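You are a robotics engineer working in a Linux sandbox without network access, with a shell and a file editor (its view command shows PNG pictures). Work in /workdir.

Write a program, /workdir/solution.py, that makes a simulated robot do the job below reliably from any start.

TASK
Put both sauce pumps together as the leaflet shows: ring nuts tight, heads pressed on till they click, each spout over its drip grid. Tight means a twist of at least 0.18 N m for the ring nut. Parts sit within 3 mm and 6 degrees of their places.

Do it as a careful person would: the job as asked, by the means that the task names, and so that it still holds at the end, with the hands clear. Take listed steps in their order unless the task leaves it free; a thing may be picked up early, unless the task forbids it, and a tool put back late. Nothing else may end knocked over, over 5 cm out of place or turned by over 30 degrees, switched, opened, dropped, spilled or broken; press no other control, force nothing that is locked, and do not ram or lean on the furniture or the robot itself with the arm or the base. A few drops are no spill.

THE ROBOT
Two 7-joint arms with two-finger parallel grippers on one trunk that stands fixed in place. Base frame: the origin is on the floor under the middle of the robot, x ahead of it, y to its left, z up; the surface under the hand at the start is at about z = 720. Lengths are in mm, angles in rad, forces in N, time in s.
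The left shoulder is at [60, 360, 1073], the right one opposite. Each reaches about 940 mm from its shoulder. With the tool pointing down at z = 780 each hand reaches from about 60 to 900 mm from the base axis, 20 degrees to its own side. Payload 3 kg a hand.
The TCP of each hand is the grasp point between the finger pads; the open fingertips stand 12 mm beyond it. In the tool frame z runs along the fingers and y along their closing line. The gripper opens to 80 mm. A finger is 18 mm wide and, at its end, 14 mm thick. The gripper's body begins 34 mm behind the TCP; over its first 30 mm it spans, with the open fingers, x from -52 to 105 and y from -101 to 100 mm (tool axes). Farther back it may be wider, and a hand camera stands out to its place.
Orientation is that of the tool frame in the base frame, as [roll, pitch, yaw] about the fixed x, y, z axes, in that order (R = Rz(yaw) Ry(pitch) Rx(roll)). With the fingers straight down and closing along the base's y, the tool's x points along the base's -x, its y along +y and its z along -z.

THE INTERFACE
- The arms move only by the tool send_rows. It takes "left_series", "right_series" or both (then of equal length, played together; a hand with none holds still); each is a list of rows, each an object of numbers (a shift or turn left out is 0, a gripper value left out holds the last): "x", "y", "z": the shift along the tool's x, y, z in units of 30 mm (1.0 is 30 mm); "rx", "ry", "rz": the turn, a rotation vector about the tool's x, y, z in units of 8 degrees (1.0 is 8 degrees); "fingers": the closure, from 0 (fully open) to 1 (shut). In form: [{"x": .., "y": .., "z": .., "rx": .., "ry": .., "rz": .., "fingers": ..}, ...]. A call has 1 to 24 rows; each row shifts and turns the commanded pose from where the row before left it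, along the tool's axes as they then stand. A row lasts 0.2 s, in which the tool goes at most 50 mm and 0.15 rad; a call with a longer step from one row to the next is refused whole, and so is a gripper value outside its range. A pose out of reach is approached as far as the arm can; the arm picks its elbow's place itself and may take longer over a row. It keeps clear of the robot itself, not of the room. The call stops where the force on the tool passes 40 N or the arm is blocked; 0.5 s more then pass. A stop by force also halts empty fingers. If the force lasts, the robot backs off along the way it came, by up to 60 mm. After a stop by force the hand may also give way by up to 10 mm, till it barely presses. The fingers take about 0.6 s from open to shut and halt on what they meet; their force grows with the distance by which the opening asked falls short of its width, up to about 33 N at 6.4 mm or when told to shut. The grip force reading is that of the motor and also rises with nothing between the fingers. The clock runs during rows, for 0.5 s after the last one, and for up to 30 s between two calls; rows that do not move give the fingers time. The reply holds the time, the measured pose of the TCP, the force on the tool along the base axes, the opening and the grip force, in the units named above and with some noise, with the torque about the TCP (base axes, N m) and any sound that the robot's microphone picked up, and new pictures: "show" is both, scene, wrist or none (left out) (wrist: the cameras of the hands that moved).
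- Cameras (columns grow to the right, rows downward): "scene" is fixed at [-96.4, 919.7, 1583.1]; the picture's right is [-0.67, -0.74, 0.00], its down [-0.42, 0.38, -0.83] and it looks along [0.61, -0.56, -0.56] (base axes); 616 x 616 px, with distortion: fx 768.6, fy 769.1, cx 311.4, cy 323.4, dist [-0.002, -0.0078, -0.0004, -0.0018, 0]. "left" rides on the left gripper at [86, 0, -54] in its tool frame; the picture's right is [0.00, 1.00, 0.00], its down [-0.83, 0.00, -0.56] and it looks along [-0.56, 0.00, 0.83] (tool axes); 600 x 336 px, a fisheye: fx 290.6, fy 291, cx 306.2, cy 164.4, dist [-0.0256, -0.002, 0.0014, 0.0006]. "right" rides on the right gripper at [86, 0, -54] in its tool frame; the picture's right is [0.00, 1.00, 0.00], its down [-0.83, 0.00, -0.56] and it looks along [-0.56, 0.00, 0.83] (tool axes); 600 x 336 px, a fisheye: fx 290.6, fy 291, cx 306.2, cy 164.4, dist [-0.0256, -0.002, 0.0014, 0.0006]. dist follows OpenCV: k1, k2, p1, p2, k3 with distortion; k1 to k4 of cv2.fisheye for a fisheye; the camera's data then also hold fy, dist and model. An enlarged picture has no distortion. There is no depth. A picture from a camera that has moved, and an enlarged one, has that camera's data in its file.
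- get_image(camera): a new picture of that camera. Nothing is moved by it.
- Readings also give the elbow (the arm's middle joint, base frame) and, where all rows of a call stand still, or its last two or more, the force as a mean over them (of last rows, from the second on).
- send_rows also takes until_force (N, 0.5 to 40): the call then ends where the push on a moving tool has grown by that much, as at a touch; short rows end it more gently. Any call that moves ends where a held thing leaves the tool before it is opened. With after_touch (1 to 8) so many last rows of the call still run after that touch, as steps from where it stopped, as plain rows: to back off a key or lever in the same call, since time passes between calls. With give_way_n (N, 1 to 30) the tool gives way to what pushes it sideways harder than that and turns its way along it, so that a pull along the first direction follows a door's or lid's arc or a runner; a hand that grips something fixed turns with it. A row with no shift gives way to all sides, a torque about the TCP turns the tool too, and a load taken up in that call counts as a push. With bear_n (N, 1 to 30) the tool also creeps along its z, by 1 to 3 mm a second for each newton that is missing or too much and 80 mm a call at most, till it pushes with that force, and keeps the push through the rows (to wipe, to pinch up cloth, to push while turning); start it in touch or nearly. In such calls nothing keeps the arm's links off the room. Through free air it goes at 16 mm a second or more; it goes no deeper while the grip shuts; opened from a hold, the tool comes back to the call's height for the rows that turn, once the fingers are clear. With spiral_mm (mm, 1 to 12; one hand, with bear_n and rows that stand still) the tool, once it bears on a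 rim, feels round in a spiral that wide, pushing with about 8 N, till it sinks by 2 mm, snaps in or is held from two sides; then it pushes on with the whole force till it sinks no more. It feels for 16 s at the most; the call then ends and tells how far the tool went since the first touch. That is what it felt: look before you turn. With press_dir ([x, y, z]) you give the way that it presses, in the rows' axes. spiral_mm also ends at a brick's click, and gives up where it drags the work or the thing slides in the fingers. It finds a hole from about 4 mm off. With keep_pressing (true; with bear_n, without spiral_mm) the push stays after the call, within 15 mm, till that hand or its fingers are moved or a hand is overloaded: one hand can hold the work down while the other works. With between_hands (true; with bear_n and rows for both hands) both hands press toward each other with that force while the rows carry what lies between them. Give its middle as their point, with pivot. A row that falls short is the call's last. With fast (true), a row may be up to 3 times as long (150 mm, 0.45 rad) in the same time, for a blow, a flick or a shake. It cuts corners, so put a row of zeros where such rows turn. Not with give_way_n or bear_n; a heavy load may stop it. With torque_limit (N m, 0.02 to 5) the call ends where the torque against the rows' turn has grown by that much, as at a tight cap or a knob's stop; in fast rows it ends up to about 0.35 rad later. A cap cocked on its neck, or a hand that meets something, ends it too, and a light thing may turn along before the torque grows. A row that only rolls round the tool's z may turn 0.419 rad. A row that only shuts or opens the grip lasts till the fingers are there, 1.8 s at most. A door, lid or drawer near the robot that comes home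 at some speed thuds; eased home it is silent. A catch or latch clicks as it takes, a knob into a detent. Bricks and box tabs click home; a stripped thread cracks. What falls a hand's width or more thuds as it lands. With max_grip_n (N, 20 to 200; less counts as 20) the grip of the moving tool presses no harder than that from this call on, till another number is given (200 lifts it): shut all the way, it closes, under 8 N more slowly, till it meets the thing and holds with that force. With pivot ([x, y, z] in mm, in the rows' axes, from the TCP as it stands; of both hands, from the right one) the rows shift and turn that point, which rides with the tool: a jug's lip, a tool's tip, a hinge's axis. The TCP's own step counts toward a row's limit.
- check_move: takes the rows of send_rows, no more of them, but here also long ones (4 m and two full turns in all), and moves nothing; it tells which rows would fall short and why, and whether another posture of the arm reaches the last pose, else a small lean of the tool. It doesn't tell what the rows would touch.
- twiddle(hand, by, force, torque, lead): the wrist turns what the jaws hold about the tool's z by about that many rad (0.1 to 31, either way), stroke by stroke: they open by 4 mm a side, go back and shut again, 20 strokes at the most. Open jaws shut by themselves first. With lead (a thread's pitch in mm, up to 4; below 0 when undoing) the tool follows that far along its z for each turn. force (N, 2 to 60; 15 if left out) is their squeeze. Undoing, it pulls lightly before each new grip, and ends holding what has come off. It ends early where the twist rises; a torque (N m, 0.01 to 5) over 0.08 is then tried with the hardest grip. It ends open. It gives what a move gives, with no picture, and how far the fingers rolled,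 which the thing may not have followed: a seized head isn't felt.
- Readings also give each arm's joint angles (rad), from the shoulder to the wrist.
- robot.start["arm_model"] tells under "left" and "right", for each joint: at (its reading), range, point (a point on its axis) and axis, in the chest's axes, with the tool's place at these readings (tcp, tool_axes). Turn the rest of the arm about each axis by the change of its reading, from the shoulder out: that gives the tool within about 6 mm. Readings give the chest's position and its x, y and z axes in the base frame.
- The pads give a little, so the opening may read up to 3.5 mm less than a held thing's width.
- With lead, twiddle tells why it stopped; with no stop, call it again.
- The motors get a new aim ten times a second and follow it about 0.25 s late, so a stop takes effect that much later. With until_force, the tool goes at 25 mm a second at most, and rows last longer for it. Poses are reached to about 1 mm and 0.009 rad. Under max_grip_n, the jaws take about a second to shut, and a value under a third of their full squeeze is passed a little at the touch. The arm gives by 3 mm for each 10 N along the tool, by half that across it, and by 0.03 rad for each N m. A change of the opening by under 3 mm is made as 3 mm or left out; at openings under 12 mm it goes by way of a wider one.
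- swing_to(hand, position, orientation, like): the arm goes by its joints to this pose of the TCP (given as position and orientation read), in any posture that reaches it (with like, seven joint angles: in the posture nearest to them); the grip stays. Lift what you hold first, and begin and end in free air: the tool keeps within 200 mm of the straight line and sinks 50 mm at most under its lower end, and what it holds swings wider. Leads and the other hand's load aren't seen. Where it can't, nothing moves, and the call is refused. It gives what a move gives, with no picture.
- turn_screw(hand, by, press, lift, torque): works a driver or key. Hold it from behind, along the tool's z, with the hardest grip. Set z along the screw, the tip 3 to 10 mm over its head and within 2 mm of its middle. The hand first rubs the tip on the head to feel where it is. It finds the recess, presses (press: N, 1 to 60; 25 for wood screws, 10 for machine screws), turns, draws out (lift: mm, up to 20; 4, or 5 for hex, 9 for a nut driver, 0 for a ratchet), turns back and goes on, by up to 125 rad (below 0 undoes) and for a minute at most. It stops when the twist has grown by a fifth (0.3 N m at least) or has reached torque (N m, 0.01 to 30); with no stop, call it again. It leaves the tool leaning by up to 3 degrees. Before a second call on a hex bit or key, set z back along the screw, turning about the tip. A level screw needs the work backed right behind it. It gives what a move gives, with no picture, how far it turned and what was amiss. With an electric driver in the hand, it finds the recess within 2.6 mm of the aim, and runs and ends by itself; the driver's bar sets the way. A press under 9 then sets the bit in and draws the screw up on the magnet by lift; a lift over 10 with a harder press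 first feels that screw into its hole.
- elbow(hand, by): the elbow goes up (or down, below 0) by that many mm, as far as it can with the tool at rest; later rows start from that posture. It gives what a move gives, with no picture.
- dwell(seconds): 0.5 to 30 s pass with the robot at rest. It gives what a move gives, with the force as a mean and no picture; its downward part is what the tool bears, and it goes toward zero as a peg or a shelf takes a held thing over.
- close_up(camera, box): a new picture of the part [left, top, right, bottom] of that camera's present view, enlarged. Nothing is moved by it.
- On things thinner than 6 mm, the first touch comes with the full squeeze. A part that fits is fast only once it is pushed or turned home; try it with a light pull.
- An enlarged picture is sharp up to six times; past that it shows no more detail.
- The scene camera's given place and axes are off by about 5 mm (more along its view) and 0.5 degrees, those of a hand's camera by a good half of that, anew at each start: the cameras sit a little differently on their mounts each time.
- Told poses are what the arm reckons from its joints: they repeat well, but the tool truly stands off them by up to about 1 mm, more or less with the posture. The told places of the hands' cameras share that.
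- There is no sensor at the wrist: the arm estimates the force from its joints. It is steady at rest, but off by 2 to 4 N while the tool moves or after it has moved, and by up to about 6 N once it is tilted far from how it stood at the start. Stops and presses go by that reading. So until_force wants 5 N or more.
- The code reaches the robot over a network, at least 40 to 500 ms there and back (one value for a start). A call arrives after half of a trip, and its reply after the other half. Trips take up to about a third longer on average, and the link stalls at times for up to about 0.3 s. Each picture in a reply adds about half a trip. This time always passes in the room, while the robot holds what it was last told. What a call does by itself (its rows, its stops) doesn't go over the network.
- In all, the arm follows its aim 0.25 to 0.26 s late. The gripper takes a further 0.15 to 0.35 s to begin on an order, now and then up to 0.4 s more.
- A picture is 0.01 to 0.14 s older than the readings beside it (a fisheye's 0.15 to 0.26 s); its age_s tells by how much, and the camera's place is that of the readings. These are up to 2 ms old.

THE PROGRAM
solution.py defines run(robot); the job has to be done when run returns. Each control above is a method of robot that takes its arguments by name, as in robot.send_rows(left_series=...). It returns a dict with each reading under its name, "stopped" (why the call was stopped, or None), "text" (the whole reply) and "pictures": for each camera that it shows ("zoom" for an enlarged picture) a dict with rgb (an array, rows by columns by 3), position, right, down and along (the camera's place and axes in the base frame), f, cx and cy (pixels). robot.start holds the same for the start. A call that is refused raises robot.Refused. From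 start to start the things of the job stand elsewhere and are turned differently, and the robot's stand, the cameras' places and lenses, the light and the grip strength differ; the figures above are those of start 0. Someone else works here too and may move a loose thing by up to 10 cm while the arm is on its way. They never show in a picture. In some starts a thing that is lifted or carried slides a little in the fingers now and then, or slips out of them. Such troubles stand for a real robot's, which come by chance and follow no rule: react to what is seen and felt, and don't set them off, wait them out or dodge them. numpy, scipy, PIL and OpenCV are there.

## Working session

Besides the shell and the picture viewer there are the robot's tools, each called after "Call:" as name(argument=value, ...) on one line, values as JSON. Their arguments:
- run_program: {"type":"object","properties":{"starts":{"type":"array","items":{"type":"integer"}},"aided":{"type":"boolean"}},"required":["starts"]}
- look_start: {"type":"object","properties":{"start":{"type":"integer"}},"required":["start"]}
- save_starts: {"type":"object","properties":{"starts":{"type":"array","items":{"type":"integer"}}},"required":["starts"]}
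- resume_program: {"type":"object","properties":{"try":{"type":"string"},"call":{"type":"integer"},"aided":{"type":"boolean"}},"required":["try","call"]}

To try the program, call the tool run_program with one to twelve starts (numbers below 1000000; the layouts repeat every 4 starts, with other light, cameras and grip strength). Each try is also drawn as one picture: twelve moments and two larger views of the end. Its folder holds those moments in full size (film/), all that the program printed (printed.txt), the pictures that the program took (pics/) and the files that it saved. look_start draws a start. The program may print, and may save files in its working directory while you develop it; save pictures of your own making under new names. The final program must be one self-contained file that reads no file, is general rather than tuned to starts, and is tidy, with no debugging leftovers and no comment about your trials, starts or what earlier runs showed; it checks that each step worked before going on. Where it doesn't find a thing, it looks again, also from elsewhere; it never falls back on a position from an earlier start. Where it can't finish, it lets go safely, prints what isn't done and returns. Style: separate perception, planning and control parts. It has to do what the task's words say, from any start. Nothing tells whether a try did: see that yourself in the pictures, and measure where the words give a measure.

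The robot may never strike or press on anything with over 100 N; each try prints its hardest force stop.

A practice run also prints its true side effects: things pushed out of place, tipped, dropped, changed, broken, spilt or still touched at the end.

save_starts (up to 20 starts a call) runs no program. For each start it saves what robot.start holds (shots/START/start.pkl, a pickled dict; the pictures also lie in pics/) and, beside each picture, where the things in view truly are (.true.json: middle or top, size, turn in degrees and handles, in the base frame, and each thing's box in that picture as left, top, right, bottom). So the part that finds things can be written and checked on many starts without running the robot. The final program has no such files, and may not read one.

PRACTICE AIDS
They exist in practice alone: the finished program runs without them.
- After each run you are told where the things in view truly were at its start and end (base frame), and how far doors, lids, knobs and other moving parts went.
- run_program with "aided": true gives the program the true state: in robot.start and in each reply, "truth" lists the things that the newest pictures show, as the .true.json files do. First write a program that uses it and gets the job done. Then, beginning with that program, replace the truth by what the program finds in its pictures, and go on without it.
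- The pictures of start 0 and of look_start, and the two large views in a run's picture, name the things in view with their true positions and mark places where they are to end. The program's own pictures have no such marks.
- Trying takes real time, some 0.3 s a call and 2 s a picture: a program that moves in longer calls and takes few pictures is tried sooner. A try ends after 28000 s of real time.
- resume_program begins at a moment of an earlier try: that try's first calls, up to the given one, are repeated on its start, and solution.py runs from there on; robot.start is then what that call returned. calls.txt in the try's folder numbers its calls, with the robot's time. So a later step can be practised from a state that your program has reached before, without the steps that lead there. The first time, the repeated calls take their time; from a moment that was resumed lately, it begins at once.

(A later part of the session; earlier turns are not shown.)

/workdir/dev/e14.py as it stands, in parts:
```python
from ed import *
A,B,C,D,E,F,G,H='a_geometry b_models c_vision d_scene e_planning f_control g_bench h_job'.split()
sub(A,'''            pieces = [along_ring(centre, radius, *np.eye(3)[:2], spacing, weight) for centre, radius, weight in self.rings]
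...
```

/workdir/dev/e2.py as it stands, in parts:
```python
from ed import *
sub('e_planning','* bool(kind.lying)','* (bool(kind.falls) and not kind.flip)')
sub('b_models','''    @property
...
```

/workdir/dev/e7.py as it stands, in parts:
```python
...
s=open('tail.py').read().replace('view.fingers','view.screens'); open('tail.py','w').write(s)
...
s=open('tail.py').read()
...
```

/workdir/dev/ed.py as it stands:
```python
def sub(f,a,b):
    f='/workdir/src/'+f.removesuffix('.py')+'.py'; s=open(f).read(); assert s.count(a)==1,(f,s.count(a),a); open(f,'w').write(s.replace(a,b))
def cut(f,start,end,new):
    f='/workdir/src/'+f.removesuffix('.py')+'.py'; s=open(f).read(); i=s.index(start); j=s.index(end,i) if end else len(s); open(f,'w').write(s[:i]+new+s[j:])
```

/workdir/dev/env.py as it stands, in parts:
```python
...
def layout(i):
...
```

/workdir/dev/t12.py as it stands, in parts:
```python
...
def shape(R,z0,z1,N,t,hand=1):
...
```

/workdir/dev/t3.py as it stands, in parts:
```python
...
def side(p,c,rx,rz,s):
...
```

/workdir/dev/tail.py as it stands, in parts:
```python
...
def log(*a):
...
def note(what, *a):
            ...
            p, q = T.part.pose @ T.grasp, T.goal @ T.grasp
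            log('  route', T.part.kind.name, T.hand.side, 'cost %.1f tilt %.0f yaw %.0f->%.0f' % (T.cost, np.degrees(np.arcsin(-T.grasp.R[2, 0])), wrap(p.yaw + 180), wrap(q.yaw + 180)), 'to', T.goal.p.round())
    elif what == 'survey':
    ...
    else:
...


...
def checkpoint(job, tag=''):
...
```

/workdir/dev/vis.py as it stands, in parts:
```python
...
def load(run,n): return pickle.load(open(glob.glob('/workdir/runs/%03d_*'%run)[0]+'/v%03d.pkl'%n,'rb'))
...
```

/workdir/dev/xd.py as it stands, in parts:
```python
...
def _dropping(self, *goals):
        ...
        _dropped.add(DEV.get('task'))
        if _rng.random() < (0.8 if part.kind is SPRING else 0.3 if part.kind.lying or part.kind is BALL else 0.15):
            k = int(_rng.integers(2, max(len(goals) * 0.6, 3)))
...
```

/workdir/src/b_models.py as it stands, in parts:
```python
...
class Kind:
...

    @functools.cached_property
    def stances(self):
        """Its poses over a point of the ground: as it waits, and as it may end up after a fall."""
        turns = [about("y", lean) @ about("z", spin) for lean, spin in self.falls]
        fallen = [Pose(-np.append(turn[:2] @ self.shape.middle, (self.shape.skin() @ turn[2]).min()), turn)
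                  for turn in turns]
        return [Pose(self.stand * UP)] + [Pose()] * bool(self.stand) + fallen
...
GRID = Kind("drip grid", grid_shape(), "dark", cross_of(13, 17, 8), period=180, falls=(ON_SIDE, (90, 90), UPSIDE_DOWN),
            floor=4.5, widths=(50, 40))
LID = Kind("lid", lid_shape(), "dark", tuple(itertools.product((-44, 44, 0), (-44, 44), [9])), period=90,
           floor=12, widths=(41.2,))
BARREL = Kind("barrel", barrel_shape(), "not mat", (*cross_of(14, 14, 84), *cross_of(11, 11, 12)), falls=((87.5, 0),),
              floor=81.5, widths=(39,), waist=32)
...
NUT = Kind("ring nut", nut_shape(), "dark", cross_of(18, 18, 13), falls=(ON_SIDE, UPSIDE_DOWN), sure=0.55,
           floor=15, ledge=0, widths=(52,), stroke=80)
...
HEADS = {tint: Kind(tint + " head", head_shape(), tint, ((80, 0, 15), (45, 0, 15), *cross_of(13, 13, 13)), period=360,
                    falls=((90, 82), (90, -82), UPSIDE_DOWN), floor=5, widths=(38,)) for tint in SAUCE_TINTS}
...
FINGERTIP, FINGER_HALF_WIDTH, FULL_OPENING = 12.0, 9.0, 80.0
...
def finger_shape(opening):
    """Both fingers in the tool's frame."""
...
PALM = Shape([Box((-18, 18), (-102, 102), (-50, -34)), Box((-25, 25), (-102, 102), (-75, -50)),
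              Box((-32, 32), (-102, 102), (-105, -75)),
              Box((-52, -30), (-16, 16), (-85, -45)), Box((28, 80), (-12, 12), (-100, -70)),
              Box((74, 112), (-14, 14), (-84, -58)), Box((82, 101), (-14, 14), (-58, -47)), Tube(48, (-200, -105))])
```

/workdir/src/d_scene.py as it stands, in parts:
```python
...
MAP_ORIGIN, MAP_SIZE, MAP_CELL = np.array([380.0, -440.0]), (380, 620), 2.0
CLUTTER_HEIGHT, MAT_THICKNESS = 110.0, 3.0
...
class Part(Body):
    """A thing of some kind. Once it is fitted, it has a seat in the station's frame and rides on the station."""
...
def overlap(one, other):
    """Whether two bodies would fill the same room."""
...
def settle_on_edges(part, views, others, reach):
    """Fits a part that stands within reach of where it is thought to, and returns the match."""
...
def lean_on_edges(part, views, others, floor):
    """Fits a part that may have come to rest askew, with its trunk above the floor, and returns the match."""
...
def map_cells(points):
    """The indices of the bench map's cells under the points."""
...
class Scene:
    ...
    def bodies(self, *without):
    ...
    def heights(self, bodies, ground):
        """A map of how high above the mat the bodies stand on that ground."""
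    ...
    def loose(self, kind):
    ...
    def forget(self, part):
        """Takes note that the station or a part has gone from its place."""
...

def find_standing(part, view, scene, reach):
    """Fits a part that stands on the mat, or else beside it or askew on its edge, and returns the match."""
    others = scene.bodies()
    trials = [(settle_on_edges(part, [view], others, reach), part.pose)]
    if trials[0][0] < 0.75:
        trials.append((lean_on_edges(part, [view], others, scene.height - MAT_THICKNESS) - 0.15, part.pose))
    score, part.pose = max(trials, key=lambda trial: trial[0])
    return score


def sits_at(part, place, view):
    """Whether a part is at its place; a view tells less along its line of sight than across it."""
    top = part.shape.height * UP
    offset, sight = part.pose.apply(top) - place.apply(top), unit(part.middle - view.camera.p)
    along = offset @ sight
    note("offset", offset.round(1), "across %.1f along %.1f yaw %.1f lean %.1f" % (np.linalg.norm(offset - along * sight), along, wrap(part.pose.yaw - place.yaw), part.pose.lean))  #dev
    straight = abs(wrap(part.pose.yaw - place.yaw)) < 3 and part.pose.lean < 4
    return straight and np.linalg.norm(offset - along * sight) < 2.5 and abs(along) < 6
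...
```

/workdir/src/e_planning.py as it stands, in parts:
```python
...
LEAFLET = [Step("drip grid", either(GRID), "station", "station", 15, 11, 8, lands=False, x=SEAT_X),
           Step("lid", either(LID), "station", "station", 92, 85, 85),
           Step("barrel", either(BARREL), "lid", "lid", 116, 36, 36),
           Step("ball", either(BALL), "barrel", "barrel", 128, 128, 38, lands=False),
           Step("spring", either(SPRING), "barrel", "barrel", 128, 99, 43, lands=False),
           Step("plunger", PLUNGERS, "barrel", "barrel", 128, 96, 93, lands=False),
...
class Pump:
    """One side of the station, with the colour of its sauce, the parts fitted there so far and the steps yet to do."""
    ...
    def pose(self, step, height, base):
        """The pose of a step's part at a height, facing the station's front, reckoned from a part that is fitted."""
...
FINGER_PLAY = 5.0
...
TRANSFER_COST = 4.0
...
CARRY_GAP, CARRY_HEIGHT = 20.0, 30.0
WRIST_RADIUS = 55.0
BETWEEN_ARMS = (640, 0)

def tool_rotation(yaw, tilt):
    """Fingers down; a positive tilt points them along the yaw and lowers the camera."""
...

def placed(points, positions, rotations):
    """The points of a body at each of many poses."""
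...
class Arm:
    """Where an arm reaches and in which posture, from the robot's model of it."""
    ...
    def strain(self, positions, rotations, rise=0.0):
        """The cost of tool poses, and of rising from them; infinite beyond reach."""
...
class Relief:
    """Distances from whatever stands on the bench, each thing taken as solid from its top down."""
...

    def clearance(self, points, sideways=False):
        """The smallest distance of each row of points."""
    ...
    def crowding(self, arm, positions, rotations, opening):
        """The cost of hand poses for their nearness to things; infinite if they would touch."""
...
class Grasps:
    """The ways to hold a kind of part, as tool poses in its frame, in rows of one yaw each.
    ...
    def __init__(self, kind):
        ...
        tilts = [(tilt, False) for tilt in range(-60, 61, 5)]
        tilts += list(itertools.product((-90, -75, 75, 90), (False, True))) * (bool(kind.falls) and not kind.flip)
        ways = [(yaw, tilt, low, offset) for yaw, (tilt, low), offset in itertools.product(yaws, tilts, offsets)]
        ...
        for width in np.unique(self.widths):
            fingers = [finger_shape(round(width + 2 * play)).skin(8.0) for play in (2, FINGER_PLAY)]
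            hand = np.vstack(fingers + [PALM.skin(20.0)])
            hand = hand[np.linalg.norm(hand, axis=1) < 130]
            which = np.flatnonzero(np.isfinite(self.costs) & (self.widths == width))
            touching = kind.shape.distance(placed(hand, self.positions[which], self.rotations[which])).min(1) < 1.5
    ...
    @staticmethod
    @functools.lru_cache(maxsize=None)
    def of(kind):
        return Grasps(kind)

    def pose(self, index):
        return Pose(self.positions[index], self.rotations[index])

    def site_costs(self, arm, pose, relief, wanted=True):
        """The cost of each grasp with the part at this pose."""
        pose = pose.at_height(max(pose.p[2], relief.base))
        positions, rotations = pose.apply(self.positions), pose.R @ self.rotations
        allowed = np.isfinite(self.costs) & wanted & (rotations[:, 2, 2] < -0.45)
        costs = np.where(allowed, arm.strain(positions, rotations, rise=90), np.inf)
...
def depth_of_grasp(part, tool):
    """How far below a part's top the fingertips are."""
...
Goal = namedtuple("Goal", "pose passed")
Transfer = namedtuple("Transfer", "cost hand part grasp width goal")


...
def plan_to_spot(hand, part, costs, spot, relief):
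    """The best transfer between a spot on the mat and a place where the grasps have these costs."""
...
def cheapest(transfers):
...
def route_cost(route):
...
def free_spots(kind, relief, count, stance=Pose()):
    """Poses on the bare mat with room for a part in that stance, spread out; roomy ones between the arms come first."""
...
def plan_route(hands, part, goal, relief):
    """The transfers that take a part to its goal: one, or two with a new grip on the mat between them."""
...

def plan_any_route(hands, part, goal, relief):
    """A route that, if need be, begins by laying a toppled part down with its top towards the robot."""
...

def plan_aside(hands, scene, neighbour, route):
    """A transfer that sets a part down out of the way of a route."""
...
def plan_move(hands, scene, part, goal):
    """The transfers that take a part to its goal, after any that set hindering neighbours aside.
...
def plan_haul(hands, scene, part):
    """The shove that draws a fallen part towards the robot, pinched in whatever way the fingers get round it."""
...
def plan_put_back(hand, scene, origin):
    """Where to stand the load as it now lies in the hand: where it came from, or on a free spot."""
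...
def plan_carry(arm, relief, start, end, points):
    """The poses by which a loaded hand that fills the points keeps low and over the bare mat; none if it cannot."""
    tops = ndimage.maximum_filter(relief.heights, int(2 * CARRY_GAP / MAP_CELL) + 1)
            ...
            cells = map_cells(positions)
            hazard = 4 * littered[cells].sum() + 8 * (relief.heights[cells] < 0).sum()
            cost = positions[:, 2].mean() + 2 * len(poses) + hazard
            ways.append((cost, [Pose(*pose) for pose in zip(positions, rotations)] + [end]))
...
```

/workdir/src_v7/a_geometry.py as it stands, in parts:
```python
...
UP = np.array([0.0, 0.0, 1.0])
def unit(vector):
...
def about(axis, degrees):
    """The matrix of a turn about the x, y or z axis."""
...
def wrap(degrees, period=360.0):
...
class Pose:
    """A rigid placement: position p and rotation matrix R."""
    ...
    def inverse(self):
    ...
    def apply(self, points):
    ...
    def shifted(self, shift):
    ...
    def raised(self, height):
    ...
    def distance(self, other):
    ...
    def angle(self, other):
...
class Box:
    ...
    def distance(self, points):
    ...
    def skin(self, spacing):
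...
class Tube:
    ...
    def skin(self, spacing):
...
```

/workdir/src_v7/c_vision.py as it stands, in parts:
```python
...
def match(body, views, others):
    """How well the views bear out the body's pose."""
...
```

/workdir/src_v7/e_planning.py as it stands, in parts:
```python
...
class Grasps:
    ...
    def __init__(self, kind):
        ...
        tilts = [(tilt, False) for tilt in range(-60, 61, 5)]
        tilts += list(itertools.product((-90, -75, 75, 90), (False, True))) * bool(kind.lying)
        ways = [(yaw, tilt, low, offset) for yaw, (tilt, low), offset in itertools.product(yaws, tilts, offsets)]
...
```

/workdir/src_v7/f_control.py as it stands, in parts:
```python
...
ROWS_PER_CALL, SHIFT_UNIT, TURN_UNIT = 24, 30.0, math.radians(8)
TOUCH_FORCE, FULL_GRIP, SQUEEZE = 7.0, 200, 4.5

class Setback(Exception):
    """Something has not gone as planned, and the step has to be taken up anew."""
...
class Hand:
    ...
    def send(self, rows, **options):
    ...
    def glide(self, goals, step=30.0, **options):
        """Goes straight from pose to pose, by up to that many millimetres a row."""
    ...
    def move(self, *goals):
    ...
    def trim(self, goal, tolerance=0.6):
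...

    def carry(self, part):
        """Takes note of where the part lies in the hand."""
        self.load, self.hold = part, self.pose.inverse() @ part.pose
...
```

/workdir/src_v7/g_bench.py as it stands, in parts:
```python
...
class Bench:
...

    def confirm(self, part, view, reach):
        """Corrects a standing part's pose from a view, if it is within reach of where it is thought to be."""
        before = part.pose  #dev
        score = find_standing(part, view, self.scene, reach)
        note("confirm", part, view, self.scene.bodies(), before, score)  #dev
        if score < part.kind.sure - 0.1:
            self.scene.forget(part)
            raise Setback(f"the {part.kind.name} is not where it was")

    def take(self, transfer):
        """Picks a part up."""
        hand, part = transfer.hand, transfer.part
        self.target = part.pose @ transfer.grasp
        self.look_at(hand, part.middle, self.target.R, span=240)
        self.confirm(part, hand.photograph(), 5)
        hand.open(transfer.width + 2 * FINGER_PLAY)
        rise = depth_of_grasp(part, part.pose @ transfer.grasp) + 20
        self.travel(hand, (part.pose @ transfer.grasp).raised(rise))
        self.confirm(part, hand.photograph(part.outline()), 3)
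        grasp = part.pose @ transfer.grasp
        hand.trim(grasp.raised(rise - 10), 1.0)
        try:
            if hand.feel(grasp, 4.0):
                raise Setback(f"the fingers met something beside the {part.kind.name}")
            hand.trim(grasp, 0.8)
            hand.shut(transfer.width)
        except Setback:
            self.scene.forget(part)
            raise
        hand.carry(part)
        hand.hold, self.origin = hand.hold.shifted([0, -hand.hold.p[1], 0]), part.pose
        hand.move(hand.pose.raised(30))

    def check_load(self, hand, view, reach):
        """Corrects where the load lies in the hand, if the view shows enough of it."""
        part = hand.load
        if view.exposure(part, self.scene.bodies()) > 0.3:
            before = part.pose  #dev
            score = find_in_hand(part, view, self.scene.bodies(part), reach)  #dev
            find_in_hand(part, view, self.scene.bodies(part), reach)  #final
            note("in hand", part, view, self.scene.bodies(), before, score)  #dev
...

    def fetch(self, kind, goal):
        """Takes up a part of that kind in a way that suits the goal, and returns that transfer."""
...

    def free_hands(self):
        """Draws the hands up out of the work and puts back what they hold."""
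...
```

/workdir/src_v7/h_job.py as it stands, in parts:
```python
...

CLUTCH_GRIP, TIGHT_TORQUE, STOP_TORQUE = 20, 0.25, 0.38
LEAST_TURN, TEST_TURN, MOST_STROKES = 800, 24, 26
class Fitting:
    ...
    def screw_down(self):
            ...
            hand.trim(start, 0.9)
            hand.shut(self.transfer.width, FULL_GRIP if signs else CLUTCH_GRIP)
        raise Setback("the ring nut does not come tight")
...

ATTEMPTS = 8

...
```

```bash
cd /workdir/dev; cat > t52.py <<'EOF'
from env import *
class H:
    def __init__(s,st,side): s.arm=Arm(st,side); s.side=side
L=int(sys.argv[1])
sc=layout(L); st=pickle.load(open(f'/workdir/shots/{L}/start.pkl','rb')); hands=[H(st,'right'),H(st,'left')]
sc.parts=[p for p in sc.parts if p.kind not in (LID,GRID)]
def tl(R): return np.degrees(np.arctan2(-R[2,0],-R[2,2]))
def f(T):
    a=T.part.pose@T.grasp
    if T.cost==np.inf: return '-'
    return '%s c%.1f tilt %.0f yaw %.0f at %s -> %s'%(T.hand.side[0],T.cost,tl(a.R),wrap(np.degrees(np.arctan2(a.R[1,1],a.R[0,1]))-90),a.p.round(),(T.goal@T.grasp).p.round())
pump=Pump(sc.station,1,'red'); goal=Goal(pump.pose(LEAFLET[2],36,sc.station),[])
for part in sc.loose(BARREL):
    keep=part.pose; sh=min((h.arm.shoulder for h in hands),key=lambda s:np.linalg.norm(s-keep.p)); print(keep.p.round(),np.linalg.norm((keep.p-sh)[:2]).round())
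    for yaw in range(0,360,30):
        part.pose=Pose(keep.p+about('z',yaw)@[60,0,0],about('z',yaw))@BARREL.stances[1]; t=time.time()
        c=route_cost(plan_any_route(hands,part,goal,Relief(sc,part)))
        print(' ',yaw,np.linalg.norm((part.middle-sh)[:2]).round(),'route %.1f'%c,f(plan_haul(hands,sc,part)),'%.1fs'%(time.time()-t))
    part.pose=keep
EOF
python3 t52.py 1; python3 t52.py 2
```

```text
[ 869. -185.  723.] 828.0
  0 887.0 route inf r c6.9 tilt -35 yaw 170 at [ 900. -184.  750.] -> [ 847. -230.  750.] 1.9s
  30 885.0 route inf r c7.4 tilt -30 yaw -180 at [ 895. -166.  750.] -> [ 845. -214.  750.] 1.0s
  60 870.0 route inf r c7.7 tilt 30 yaw 35 at [ 883. -156.  750.] -> [ 833. -107.  750.] 1.2s
  90 843.0 route inf r c7.9 tilt 25 yaw 45 at [ 866. -151.  751.] -> [ 849. -219.  751.] 1.1s
  120 812.0 route inf r c7.9 tilt 15 yaw -25 at [ 837. -132.  752.] -> [786. -83. 752.] 1.1s
  150 785.0 route 12.6 - 1.7s
  180 770.0 route 16.9 r c2.0 tilt 5 yaw -15 at [ 808. -185.  753.] -> [ 740. -200.  753.] 2.0s
  210 771.0 route 10.5 r c0.9 tilt 5 yaw 45 at [ 797. -227.  754.] -> [ 728. -240.  754.] 1.8s
  240 789.0 route 9.6 r c1.1 tilt 10 yaw 45 at [ 826. -258.  754.] -> [ 757. -269.  754.] 2.0s
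  270 818.0 route 13.0 r c2.2 tilt 20 yaw 50 at [ 867. -271.  753.] -> [ 797. -281.  753.] 1.9s
  300 848.0 route inf r c4.2 tilt 30 yaw -20 at [ 894. -235.  751.] -> [ 824. -245.  751.] 1.5s
  330 873.0 route inf r c5.1 tilt 30 yaw -5 at [ 895. -203.  750.] -> [ 841. -247.  750.] 1.1s
[946. 540. 721.] 904.0
  0 963.0 route inf - 0.6s
  30 961.0 route inf - 0.6s
  60 945.0 route inf - 0.7s
  90 918.0 route inf - 0.6s
  120 887.0 route inf - 1.2s
  150 860.0 route inf - 1.2s
  180 845.0 route inf - 1.3s
  210 847.0 route inf l c10.4 tilt 15 yaw -15 at [871. 499. 752.] -> [847. 433. 752.] 1.4s
  240 865.0 route 11.2 l c10.7 tilt -45 yaw -125 at [899. 461. 749.] -> [834. 487. 749.] 2.0s
  270 894.0 route inf - 1.0s
  300 925.0 route inf - 0.6s
  330 950.0 route inf - 0.6s
[ 890. -145.  723.] 858.0
  0 916.0 route inf - 1.4s
  30 916.0 route inf - 0.6s
  60 901.0 route inf r c15.6 tilt -40 yaw -165 at [ 901. -114.  749.] -> [850. -67. 749.] 1.0s
  90 875.0 route inf - 1.3s
  120 844.0 route 24.5 r c8.2 tilt -25 yaw 165 at [844. -71. 753.] -> [775. -57. 753.] 6.1s
  150 816.0 route 22.8 r c10.7 tilt 10 yaw 5 at [ 816. -103.  754.] -> [ 837. -170.  754.] 2.5s
  180 800.0 route 24.2 - 5.6s
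  210 800.0 route 23.9 r c10.3 tilt 10 yaw 10 at [ 836. -175.  753.] -> [ 852. -243.  753.] 5.8s
  240 817.0 route 10.4 r c3.3 tilt 10 yaw 35 at [ 847. -218.  754.] -> [ 794. -264.  754.] 2.7s
  270 844.0 route 14.3 r c6.2 tilt 30 yaw 40 at [ 885. -231.  752.] -> [ 832. -277.  752.] 2.6s
  300 875.0 route inf r c11.1 tilt -40 yaw 165 at [ 901. -175.  749.] -> [ 878. -241.  749.] 1.2s
  330 901.0 route inf r c18.7 tilt -40 yaw -170 at [ 915. -164.  749.] -> [ 862. -211.  749.] 1.0s
[877. 562. 723.] 842.0
  0 900.0 route inf - 1.0s
  30 899.0 route inf - 1.0s
  60 884.0 route inf - 1.0s
  90 858.0 route inf - 0.8s
  120 827.0 route inf - 0.8s
  150 799.0 route inf - 1.5s
  180 784.0 route inf - 1.6s
  210 784.0 route 21.3 l c12.4 tilt -15 yaw -130 at [843. 541. 752.] -> [858. 473. 752.] 6.5s
  240 801.0 route 25.4 l c3.8 tilt 10 yaw 90 at [836. 488. 754.] -> [767. 475. 754.] 6.4s
  270 829.0 route 23.7 l c10.6 tilt -15 yaw -135 at [875. 477. 754.] -> [830. 530. 754.] 6.9s
  300 860.0 route inf l c23.9 tilt 30 yaw -15 at [913. 491. 752.] -> [889. 426. 752.] 1.7s
  330 886.0 route inf - 1.2s
```

```bash
cd /workdir/dev; cp ../src_v7/e_planning.py ../src/e_planning.py; cat > e3.py <<'EOF'
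from ed import *
sub('e_planning','* bool(kind.lying)','* (bool(kind.falls) and not kind.flip)')
sub('e_planning','''Transfer = namedtuple("Transfer", "cost hand part grasp width goal")
''','''# A transfer's way is to carry the part, to pass it to the other hand, to tip it over or to haul it along the mat.
Transfer = namedtuple("Transfer", "cost hand part grasp width goal way", defaults=["carry"])
''')
cut('e_planning','def plan_any_route','def plan_aside','''def plan_laying(hands, part, goal, relief):
    """The route for a toppled part, which may begin by laying it down with its top towards the robot."""
    route = plan_route(hands, part, goal, relief)
    if route_cost(route) > 8 * TRANSFER_COST:
        sources = {hand: Grasps.of(part.kind).site_costs(hand.arm, part.pose, relief) for hand in hands}
        for spot in free_spots(part.kind, relief, 3, part.kind.stances[-1]):
            first = cheapest(plan_to_spot(hand, part, sources[hand], spot, relief) for hand in hands)
            if first.cost < route_cost(route):
                route = min(route, [first] + plan_route(hands, Part(part.kind, spot), goal, relief), key=route_cost)
    return route


def sideways(hand):
    """The turn that takes a hand from pointing down to pointing at the other one."""
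    return about("x", -90 * hand.arm.sign)


def plan_turning(hands, part, relief):
    """The transfers by which a hand takes an upside-down part by its foot and the other, in the air, by its top.

    Their fingers are crosswise."""
    grasps, flip = Grasps.of(part.kind), part.kind.flip
    crosswise = np.isfinite(np.roll(grasps.costs, len(grasps.costs) // 4))
    costs = {hand: grasps.site_costs(hand.arm, part.pose @ flip, relief, crosswise) + grasps.costs for hand in hands}
    giver, taker = sorted(hands, key=lambda hand: costs[hand].min())
    first = costs[giver].argmin()
    by_foot = flip @ grasps.pose(first)
    second = np.argmax(giver.arm.sign * grasps.rotations[:, :, 0] @ by_foot.R[:, 1] - 9 * grasps.costs)
    by_top = grasps.pose(second)
    meeting = Pose((*BETWEEN_ARMS, relief.top + 110), sideways(taker) @ tool_rotation(0, 0)) @ by_top.inverse()
    return [Transfer(costs[giver][first], giver, part, by_foot, grasps.widths[first], meeting, "pass"),
            Transfer(TRANSFER_COST, taker, part, by_top, grasps.widths[second], meeting, "pass")]


def plan_shove(hands, part, relief, tips, shift, line=np.zeros(3)):
    """The best way to shift the open hand from astride a part, with its fingertips level with a point.

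    Their closing line is the given one, if any."""
    best = Transfer(np.inf, hands[0], part, Pose(), FULL_OPENING, part.pose.shifted(shift))
    swept = np.vstack([part.outline() + share * shift + 5 * UP for share in (0.4, 0.7, 1)])
    if relief.clearance(swept, sideways=True) < 3 or relief.heights[map_cells(part.middle + shift)] < 0:
        return best
    rotations = shoving_rotations()
    rotations = rotations[np.abs(rotations[:, :, 1] @ line) >= 0.98 * np.linalg.norm(line)]
    positions, outline = tips - FINGERTIP * rotations[:, :, 2], near_hand(FULL_OPENING)
    for hand in hands:
        costs = 8 * (1 + rotations[:, 2, 2]) + hand.arm.strain(positions, rotations, rise=60)
        which = np.flatnonzero(costs < best.cost)
        for offset in (0 * shift, shift):
            costs[which] += relief.crowding(hand.arm, positions[which] + offset, rotations[which], FULL_OPENING)
        for index in sorted(which[costs[which] < best.cost], key=costs.__getitem__):
            grasp = part.pose.inverse() @ Pose(positions[index], rotations[index])
            if part.shape.distance(grasp.apply(outline)).min() > 3:
                best = best._replace(cost=costs[index], hand=hand, grasp=grasp)
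                break
    return best


def plan_tipping(hands, part, relief):
    """The push that tips a squat part from its side onto its foot, and passes just over it once it stands."""
    tips, forward = part.pose.apply(part.shape.height / 2 * UP), unit(-part.pose.axis * [1, 1, 0])
    tips[2] = relief.base + part.shape.height + 5
    shove = plan_shove(hands, part, relief, tips, 60 * forward, forward)
    return [shove._replace(cost=shove.cost + 2 * TRANSFER_COST, way="tip")]


def plan_haul(hands, part, relief):
    """The pull that draws a fallen part towards the robot, pinched in whatever way the fingers get round it."""
    shoulder = min((hand.arm.shoulder for hand in hands), key=lambda point: np.linalg.norm(point - part.middle))
    inward, hauls = unit((shoulder - part.middle) * [1, 1, 0]), []
    for turn, share in itertools.product((0, 35, -35, 70, -70), (0.5, 0.2, 0.8)):
        tips = part.pose.apply(share * part.shape.height * UP)
        shove = plan_shove(hands, part, relief, tips, 70 * about("z", turn) @ inward)
        hauls.append(shove._replace(cost=shove.cost + 10 * TRANSFER_COST + (turn / 25) ** 2, way="haul"))
    return [cheapest(hauls)]


def plan_any_route(hands, part, goal, relief):
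    """The route of a part in any stance; for one that has fallen, it may be just a first step that sets it right."""
    if part.upright:
        return plan_route(hands, part, goal, relief)
    if part.kind.flip:
        route = (plan_tipping if part.on_side else plan_turning)(hands, part, relief)
    else:
        route = plan_laying(hands, part, goal, relief)
    if route_cost(route) > 10 * TRANSFER_COST:
        route = min(route, plan_haul(hands, part, relief), key=route_cost)
    return route


''')
sub('e_planning','''def placed(points, positions, rotations):''','''@functools.lru_cache(maxsize=None)
def shoving_rotations():
    return np.array([tool_rotation(yaw, tilt) for yaw in range(0, 360, 5) for tilt in range(-55, 56, 5)])


def near_hand(*openings):
    """Points on the fingers at these openings, and on as much of the palm as a part between them might touch."""
    points = np.vstack([finger_shape(round(opening)).skin(8.0) for opening in openings] + [PALM.skin(20.0)])
    return points[np.linalg.norm(points, axis=1) < 130]


def placed(points, positions, rotations):''')
sub('e_planning','''            fingers = [finger_shape(round(width + 2 * play)).skin(8.0) for play in (2, FINGER_PLAY)]
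            hand = np.vstack(fingers + [PALM.skin(20.0)])
            hand = hand[np.linalg.norm(hand, axis=1) < 130]
''','''            hand = near_hand(width + 4, width + 2 * FINGER_PLAY)
''')
sub('e_planning','''            hazard = 4 * littered[cells].sum() + 8 * (relief.heights[cells] < 0).sum()
''','''            remote = np.linalg.norm((positions - arm.shoulder)[:, :2], axis=1) > EASY_REACH
            hazard = 4 * littered[cells].sum() + 8 * (relief.heights[cells] < 0).sum() + 16 * remote.sum()
''')
sub('e_planning','''WRIST_RADIUS = 55.0
''','''WRIST_RADIUS, EASY_REACH = 55.0, 790.0
''')
sub('e_planning','keeps low and over the bare mat; none if it cannot."""','keeps low and over the near, bare mat; or none."""')
# perception
cut('d_scene','def find_standing','def sits_at','''def find_standing(part, view, scene, reach):
    """Fits a part that stands on the mat, or else beside it, askew on its edge or the other way up.

    Returns the match."""
    others = scene.bodies()
    trials = [(settle_on_edges(part, [view], others, reach), part.pose)]
    if trials[0][0] < 0.75:
        trials.append((lean_on_edges(part, [view], others, scene.height - MAT_THICKNESS) - 0.15, part.pose))
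    if part.kind.flip:
        part.pose = trials[0][1] @ part.kind.flip
        trials.append((settle_on_edges(part, [view], others, 2) - 0.08, part.pose))
        note("flipped %.2f %.2f" % (trials[0][0], trials[-1][0] + 0.08))  #dev
    score, part.pose = max(trials, key=lambda trial: trial[0])
    return score


''')
# control
sub('f_control','''    def carry(self, part):
''','''    def pinch(self):
        """Shuts lightly on whatever is between the fingers."""
        self.send([{"fingers": 1}], max_grip_n=LIGHT_GRIP)

    def grab(self, part, width):
        """Grips a part, which draws it to the middle between the fingers."""
        self.shut(width)
        self.carry(part)
        self.hold = self.hold.shifted([0, -self.hold.p[1], 0])

    def carry(self, part):
''')
sub('f_control','TOUCH_FORCE, FULL_GRIP, SQUEEZE = 7.0, 200, 4.5','TOUCH_FORCE, LIGHT_GRIP, FULL_GRIP, SQUEEZE = 7.0, 20, 200, 4.5')
sub('h_job','CLUTCH_GRIP, TIGHT_TORQUE, STOP_TORQUE = 20, 0.25, 0.38','TIGHT_TORQUE, STOP_TORQUE = 0.25, 0.38')
sub('h_job','else CLUTCH_GRIP','else LIGHT_GRIP')
sub('h_job','ATTEMPTS = 8','ATTEMPTS = 10')
cut('g_bench','    def confirm(self','    def check_load','''    def confirm(self, part, view, reach):
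        """Corrects a standing part's pose from a view, if it is within reach of where it is thought to be."""
        before = part.pose
        score = find_standing(part, view, self.scene, reach)
        note("confirm", part, view, self.scene.bodies(), before, score)  #dev
        if score < part.kind.sure - 0.1:
            self.scene.forget(part)
            raise Setback(f"the {part.kind.name} is not where it was")
        if part.pose.angle(before) > 90:
            raise Setback(f"the {part.kind.name} lies the other way up")

    def straddle(self, transfer):
        """Brings the open fingers round a part."""
        hand, part = transfer.hand, transfer.part
        self.target = part.pose @ transfer.grasp
        self.look_at(hand, part.middle, self.target.R, span=240)
        self.confirm(part, hand.photograph(), 5)
        hand.open(transfer.width + 2 * FINGER_PLAY)
        rise = depth_of_grasp(part, part.pose @ transfer.grasp) + 20
        self.travel(hand, (part.pose @ transfer.grasp).raised(rise))
        self.confirm(part, hand.photograph(part.outline()), 3)
        grasp = part.pose @ transfer.grasp
        hand.trim(grasp.raised(rise - 10), 1.0)
        if hand.feel(grasp, 4.0):
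            self.scene.forget(part)
            raise Setback(f"the fingers met something beside the {part.kind.name}")

    def take(self, transfer):
        """Picks a part up."""
        hand, part = transfer.hand, transfer.part
        self.straddle(transfer)
        self.origin = part.pose
        try:
            hand.trim(part.pose @ transfer.grasp, 0.8)
            hand.grab(part, transfer.width)
        except Setback:
            self.scene.forget(part)
            raise
        hand.move(hand.pose.raised(30))

''')
cut('g_bench','    def fetch(self','    def free_hands','''    def shove(self, transfer):
        """Tips a part over or hauls it along, and looks where it has come to lie."""
        hand, part, shift, lift = transfer.hand, transfer.part, transfer.goal.p - transfer.part.pose.p, 0
        self.straddle(transfer)
        self.scene.forget(part)
        if transfer.way == "haul":
            hand.pinch()
            lift = 5
        start, end = hand.aim, hand.aim.shifted(shift)
        hand.glide([start.raised(lift), end.raised(lift), end], 4.0, until_force=TOUCH_FORCE)
        self.let_go(hand, part)
        self.seek(0)

    def turn_over(self, giving, taking):
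        """Passes an upside-down part from hand to hand in the air, and stands it on the mat."""
        giver, taker, part, ways = giving.hand, taking.hand, giving.part, {}
        self.take(giving)
        taker.open(taking.width + 2 * FINGER_PLAY)
        for transfer in (giving, taking):
            hand, tool = transfer.hand, transfer.goal @ transfer.grasp
            outward = np.array([0, 100.0 * hand.arm.sign, 0])
            ways[hand] = [Pose(tool.p + 2 * outward, sideways(hand).T @ tool.R), tool.shifted(outward)]
            self.go(hand, ways[hand][0])
        try:
            giver.move(ways[giver][1], giving.goal @ giving.grasp)
            taker.move(ways[taker][1])
            self.check_load(giver, giver.photograph(part.outline()), 9)
            taker.trim(part.pose @ taking.grasp @ Pose(-40 * UP))
            if taker.feel(part.pose @ taking.grasp, 4.0):
                raise Setback(f"the fingers met something beside the {part.kind.name}")
            taker.grab(part, taking.width)
            self.origin = self.origin @ part.kind.flip
            giver.open(giver.gape)
        finally:
            for hand in sorted(ways, key=lambda hand: hand.load is not None):
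                if not hand.load:
                    hand.open(hand.gape)
                hand.move(*ways[hand][::-1])
        self.set_down(taker, plan_put_back(taker, self.scene, self.origin))

    def fetch(self, kind, goal):
        """Takes up a part of that kind in a way that suits the goal, and returns that transfer."""
        for _ in range(8):
            routes = {part: plan_move(self.hands, self.scene, part, goal) for part in self.scene.loose(kind)}
            if not routes:
                raise Setback(f"no {kind.name} is to be seen")
            part, route = min(routes.items(), key=lambda item: route_cost(item[1]))
            note("route", route)  #dev
            if not np.isfinite(route_cost(route)):
                self.scene.forget(part)
                break
            if route[0].way == "pass":
                self.turn_over(*route)
            elif route[0].way != "carry":
                self.shove(route[0])
            else:
                self.take(route[0])
                if len(route) == 1:
                    return route[0]
                self.set_down(route[0].hand, route[0].goal)
        raise Setback(f"there is no way to bring the {kind.name} to its place")

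''')
EOF
python3 e3.py; sed -i "s/T.part.kind.name, T.hand.side, 'cost/T.part.kind.name, T.way, T.hand.side, 'cost/" tail.py; sed -i 's/part.kind.lying/part.kind.falls/g' xd.py
cat > t52.py <<'EOF'
from env import *
class H:
    def __init__(s,st,side): s.arm=Arm(st,side); s.side=side
L=int(sys.argv[1])
sc=layout(L); st=pickle.load(open(f'/workdir/shots/{L}/start.pkl','rb')); hands=[H(st,'right'),H(st,'left')]
sc.parts=[p for p in sc.parts if p.kind not in (LID,GRID)]
def tl(R): return np.degrees(np.arctan2(-R[2,0],-R[2,2]))
pump=Pump(sc.station,1,'red'); goal=Goal(pump.pose(LEAFLET[2],36,sc.station),[])
for part in sc.loose(BARREL):
    keep=part.pose; sh=min((h.arm.shoulder for h in hands),key=lambda s:np.linalg.norm(s-keep.p)); print(keep.p.round(),np.linalg.norm((keep.p-sh)[:2]).round())
    for yaw in range(0,360,30):
        part.pose=Pose(keep.p+about('z',yaw)@[60,0,0],about('z',yaw))@BARREL.stances[1]; t=time.time()
        if any(overlap(part,o) for o in sc.bodies(part)): continue
        r=plan_move(hands,sc,part,goal)
        print(' ',yaw,np.linalg.norm((part.middle-sh)[:2]).round(),'route %.1f'%route_cost(r),[T.way+' '+T.part.kind.name[-6:] for T in r] if route_cost(r)<1e9 else '','%.1fs'%(time.time()-t))
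    part.pose=keep
EOF
(python3 t52.py 1 > a1.txt &  python3 t52.py 2 > a2.txt; wait); cat a1.txt a2.txt
```

```text
[ 869. -185.  723.] 828.0
  0 887.0 route 49.8 ['carry spring', 'haul barrel'] 8.9s
  30 885.0 route 47.8 ['carry spring', 'haul barrel'] 7.6s
  60 870.0 route 47.1 ['carry spring', 'haul barrel'] 8.7s
  90 843.0 route 39.1 ['carry spring', 'carry spring', 'carry barrel', 'carry barrel', 'carry barrel'] 24.1s
  120 812.0 route 15.0 ['carry spring', 'carry barrel', 'carry barrel'] 7.2s
  180 770.0 route 16.0 ['carry spring', 'carry barrel', 'carry barrel'] 10.1s
  210 771.0 route 10.5 ['carry barrel', 'carry barrel'] 1.4s
  240 789.0 route 9.6 ['carry barrel', 'carry barrel'] 1.7s
  270 818.0 route 13.0 ['carry barrel', 'carry barrel'] 1.5s
  300 848.0 route 37.7 ['carry ng nut', 'carry barrel', 'carry barrel', 'carry barrel'] 23.3s
  330 873.0 route 49.3 ['carry spring', 'haul barrel'] 7.1s
[946. 540. 721.] 904.0
  0 963.0 route inf  5.0s
  30 961.0 route inf  5.2s
  60 945.0 route inf  5.4s
  90 918.0 route inf  5.3s
  120 887.0 route inf  6.0s
  150 860.0 route inf  7.2s
  180 845.0 route 37.3 ['carry lunger', 'carry barrel', 'carry barrel', 'carry barrel'] 12.5s
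  210 847.0 route 15.7 ['carry lunger', 'carry barrel', 'carry barrel'] 3.5s
  240 865.0 route 11.2 ['carry barrel', 'carry barrel'] 1.5s
  270 894.0 route inf  5.8s
  300 925.0 route inf  5.1s
  330 950.0 route inf  5.2s
[ 890. -145.  723.] 858.0
  0 916.0 route inf  6.1s
  30 916.0 route 67.2 ['carry spring', 'haul barrel'] 7.3s
  60 901.0 route 55.7 ['carry spring', 'haul barrel'] 7.6s
  90 875.0 route 55.0 ['carry spring', 'haul barrel'] 10.4s
  120 844.0 route 18.9 ['carry ng nut', 'carry barrel', 'carry barrel'] 32.0s
  150 816.0 route 17.0 ['carry spring', 'carry barrel', 'carry barrel'] 13.4s
  210 800.0 route 18.8 ['carry spring', 'carry barrel', 'carry barrel'] 32.4s
  240 817.0 route 10.4 ['carry barrel', 'carry barrel'] 2.4s
  270 844.0 route 14.3 ['carry barrel', 'carry barrel'] 2.1s
  300 875.0 route 53.7 ['haul barrel'] 6.5s
  330 901.0 route 56.1 ['carry spring', 'haul barrel'] 7.4s
[877. 562. 723.] 842.0
  0 900.0 route 58.5 ['carry lunger', 'haul barrel'] 7.3s
  30 899.0 route 57.7 ['carry lunger', 'haul barrel'] 6.8s
  60 884.0 route 66.5 ['haul barrel'] 5.7s
  90 858.0 route inf  4.9s
  120 827.0 route inf  5.5s
  150 799.0 route 56.8 ['carry lunger', 'haul barrel'] 12.5s
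  180 784.0 route 48.8 ['carry lunger', 'haul barrel'] 11.2s
  210 784.0 route 20.2 ['carry lunger', 'carry lunger', 'carry barrel', 'carry barrel'] 34.8s
  240 801.0 route 14.2 ['carry lunger', 'carry barrel', 'carry barrel'] 14.7s
  270 829.0 route 18.2 ['carry lunger', 'carry barrel', 'carry barrel'] 29.2s
  300 860.0 route 56.2 ['carry lunger', 'carry lunger', 'haul barrel'] 11.6s
  330 886.0 route 67.0 ['carry lunger', 'carry lunger', 'haul barrel'] 7.7s
```

```bash
cd /workdir/dev; python3 - <<'EOF'
from ed import *
sub('e_planning','''    if relief.clearance(swept, sideways=True) < 3 or relief.heights[map_cells(part.middle + shift)] < 0:
''','''    before, after = relief.off_mat[map_cells(part.middle + np.outer([0, 1], shift))]
    if relief.clearance(swept, sideways=True) < 3 or after > before:
''')
sub('e_planning','''    def clearance(self, points, sideways=False):''','''    @functools.cached_property
    def off_mat(self):
        """A map of the distances from the mat."""
        return ndimage.distance_transform_edt(self.heights < 0) * MAP_CELL

    def clearance(self, points, sideways=False):''')
EOF
grep checkpoint ../runs/032_start58/log.txt | head -20; cat > xi.py <<'EOF'

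def invert(bench, part):
    flip = part.kind.flip
    twin = Part(part.kind, part.pose @ flip)
    both = [T._replace(part=part, grasp=flip @ T.grasp, goal=T.goal @ flip) for T in plan_turning(bench.hands, twin, Relief(bench.scene, part))]
    note('route', both)
    bench.turn_over(*both)


def experiment(job):
    bench, scene = job.bench, job.bench.scene
    for kind in (GRID, HEADS['red'], NUT):
        part = min(scene.loose(kind), key=lambda p: np.linalg.norm(p.pose.p[:2] - BETWEEN_ARMS))
        try:
            invert(bench, part)
        except Setback as s:
            log('SETBACK', s); bench.free_hands()
        for slant in (10, 40):
            bench.look_at(bench.hands[0], part.middle, slant=slant, span=150)
            v = bench.hands[0].photograph(part.outline()); note('look', part, v, scene.bodies(), part.pose, match(part, [v], scene.bodies()))
        checkpoint(job)
EOF
python3 build.py 032_start58 $(ls ../runs/032_start58/job*.pkl | head -1 | sed 's/.*job0*//; s/.pkl//') xi.py; ls ../runs/032_start58/job*.pkl | head -1
```

```text
[33|38] ==== checkpoint 0  call 33 real 63 cpu 18
[69|92] ==== checkpoint 1  call 69 real 111 cpu 21
[101|126] ==== checkpoint 2  call 101 real 154 cpu 24
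[139|185] ==== checkpoint 3  call 139 real 230 cpu 32
[252|333] ==== checkpoint 4  call 252 real 386 cpu 50
[292|380] ==== checkpoint 5  call 292 real 436 cpu 53
[330|429] ==== checkpoint 6  call 330 real 484 cpu 55
[367|468] ==== checkpoint 7  call 367 real 519 cpu 58
[402|506] ==== checkpoint 8  call 402 real 552 cpu 60
[469|597] ==== checkpoint 9  call 469 real 649 cpu 71
[507|655] ==== checkpoint 10  call 507 real 750 cpu 75
[543|696] ==== checkpoint 11  call 543 real 804 cpu 78
[578|735] ==== checkpoint 12  call 578 real 862 cpu 81
[683|929] ==== checkpoint 13  call 683 real 1500 cpu 84
[796|1129] ==== checkpoint 14  call 796 real 2212 cpu 87
[831|1172] ==== checkpoint 15  call 831 real 2272 cpu 90
[867|1213] ==== checkpoint 16  call 867 real 2342 cpu 92
[906|1262] ==== checkpoint 17  call 906 real 2473 cpu 95
[943|1307] ==== checkpoint 18  call 943 real 2592 cpu 98
2606 lines
../runs/032_start58/job0033.pkl
```

Call:
resume_program(try="032_start58", call=33)

```text
start 58: the program ran to its end; ended at 254 s after 134 calls; force stops 0; side effects: none; picture: runs/033_start58/film.png
truly, at the start (base frame, mm): sauce station middle [820.0, 188.0, 769.0], turned -104.0 degrees; drip grid middle [598.0, 346.0, 730.0], turned -91.0 degrees; pump lid middle [890.0, 416.0, 738.0], turned -94.0 degrees; pump barrel middle [875.0, 562.0, 769.0], turned -89.0 degrees; valve ball middle [588.0, 192.0, 738.0], turned -56.0 degrees; spring middle [779.0, -140.0, 748.0], turned -113.0 degrees; plunger middle [785.0, 425.0, 762.0], turned -121.0 degrees; portion collar middle [779.0, 5.0, 729.0], turned -111.0 degrees; drip grid middle [620.0, 86.0, 730.0], turned -89.0 degrees; pump lid middle [879.0, -42.0, 738.0], turned -94.0 degrees; pump barrel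 middle [888.0, -143.0, 769.0], turned -125.0 degrees; valve ball middle [613.0, 155.0, 738.0], turned -56.0 degrees; spring middle [779.0, -188.0, 748.0], turned -98.0 degrees; plunger middle [746.0, 534.0, 762.0], turned -57.0 degrees; portion collar middle [731.0, 16.0, 729.0], turned -74.0 degrees; ring nut middle [700.0, 368.0, 736.0], turned -88.0 degrees
truly, at the end (base frame, mm): sauce station middle [820.0, 188.0, 769.0], turned -104.0 degrees; drip grid middle [598.0, 346.0, 730.0], turned -91.0 degrees; pump lid middle [890.0, 416.0, 738.0], turned -94.0 degrees; pump barrel middle [875.0, 562.0, 769.0], turned -89.0 degrees; valve ball middle [588.0, 192.0, 738.0], turned -56.0 degrees; spring middle [779.0, -140.0, 748.0], turned -113.0 degrees; plunger middle [785.0, 425.0, 762.0], turned -121.0 degrees; portion collar middle [779.0, 5.0, 729.0], turned -111.0 degrees; drip grid middle [622.0, 88.0, 730.0], turned 92.0 degrees; pump lid middle [879.0, -42.0, 738.0], turned -94.0 degrees; pump barrel middle [888.0, -143.0, 769.0], turned -125.0 degrees; valve ball middle [613.0, 155.0, 738.0], turned -56.0 degrees; spring middle [779.0, -188.0, 748.0], turned -98.0 degrees; plunger middle [746.0, 534.0, 762.0], turned -57.0 degrees; portion collar middle [731.0, 16.0, 729.0], turned -74.0 degrees; ring nut middle [700.0, 368.0, 736.0], turned -88.0 degrees
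```

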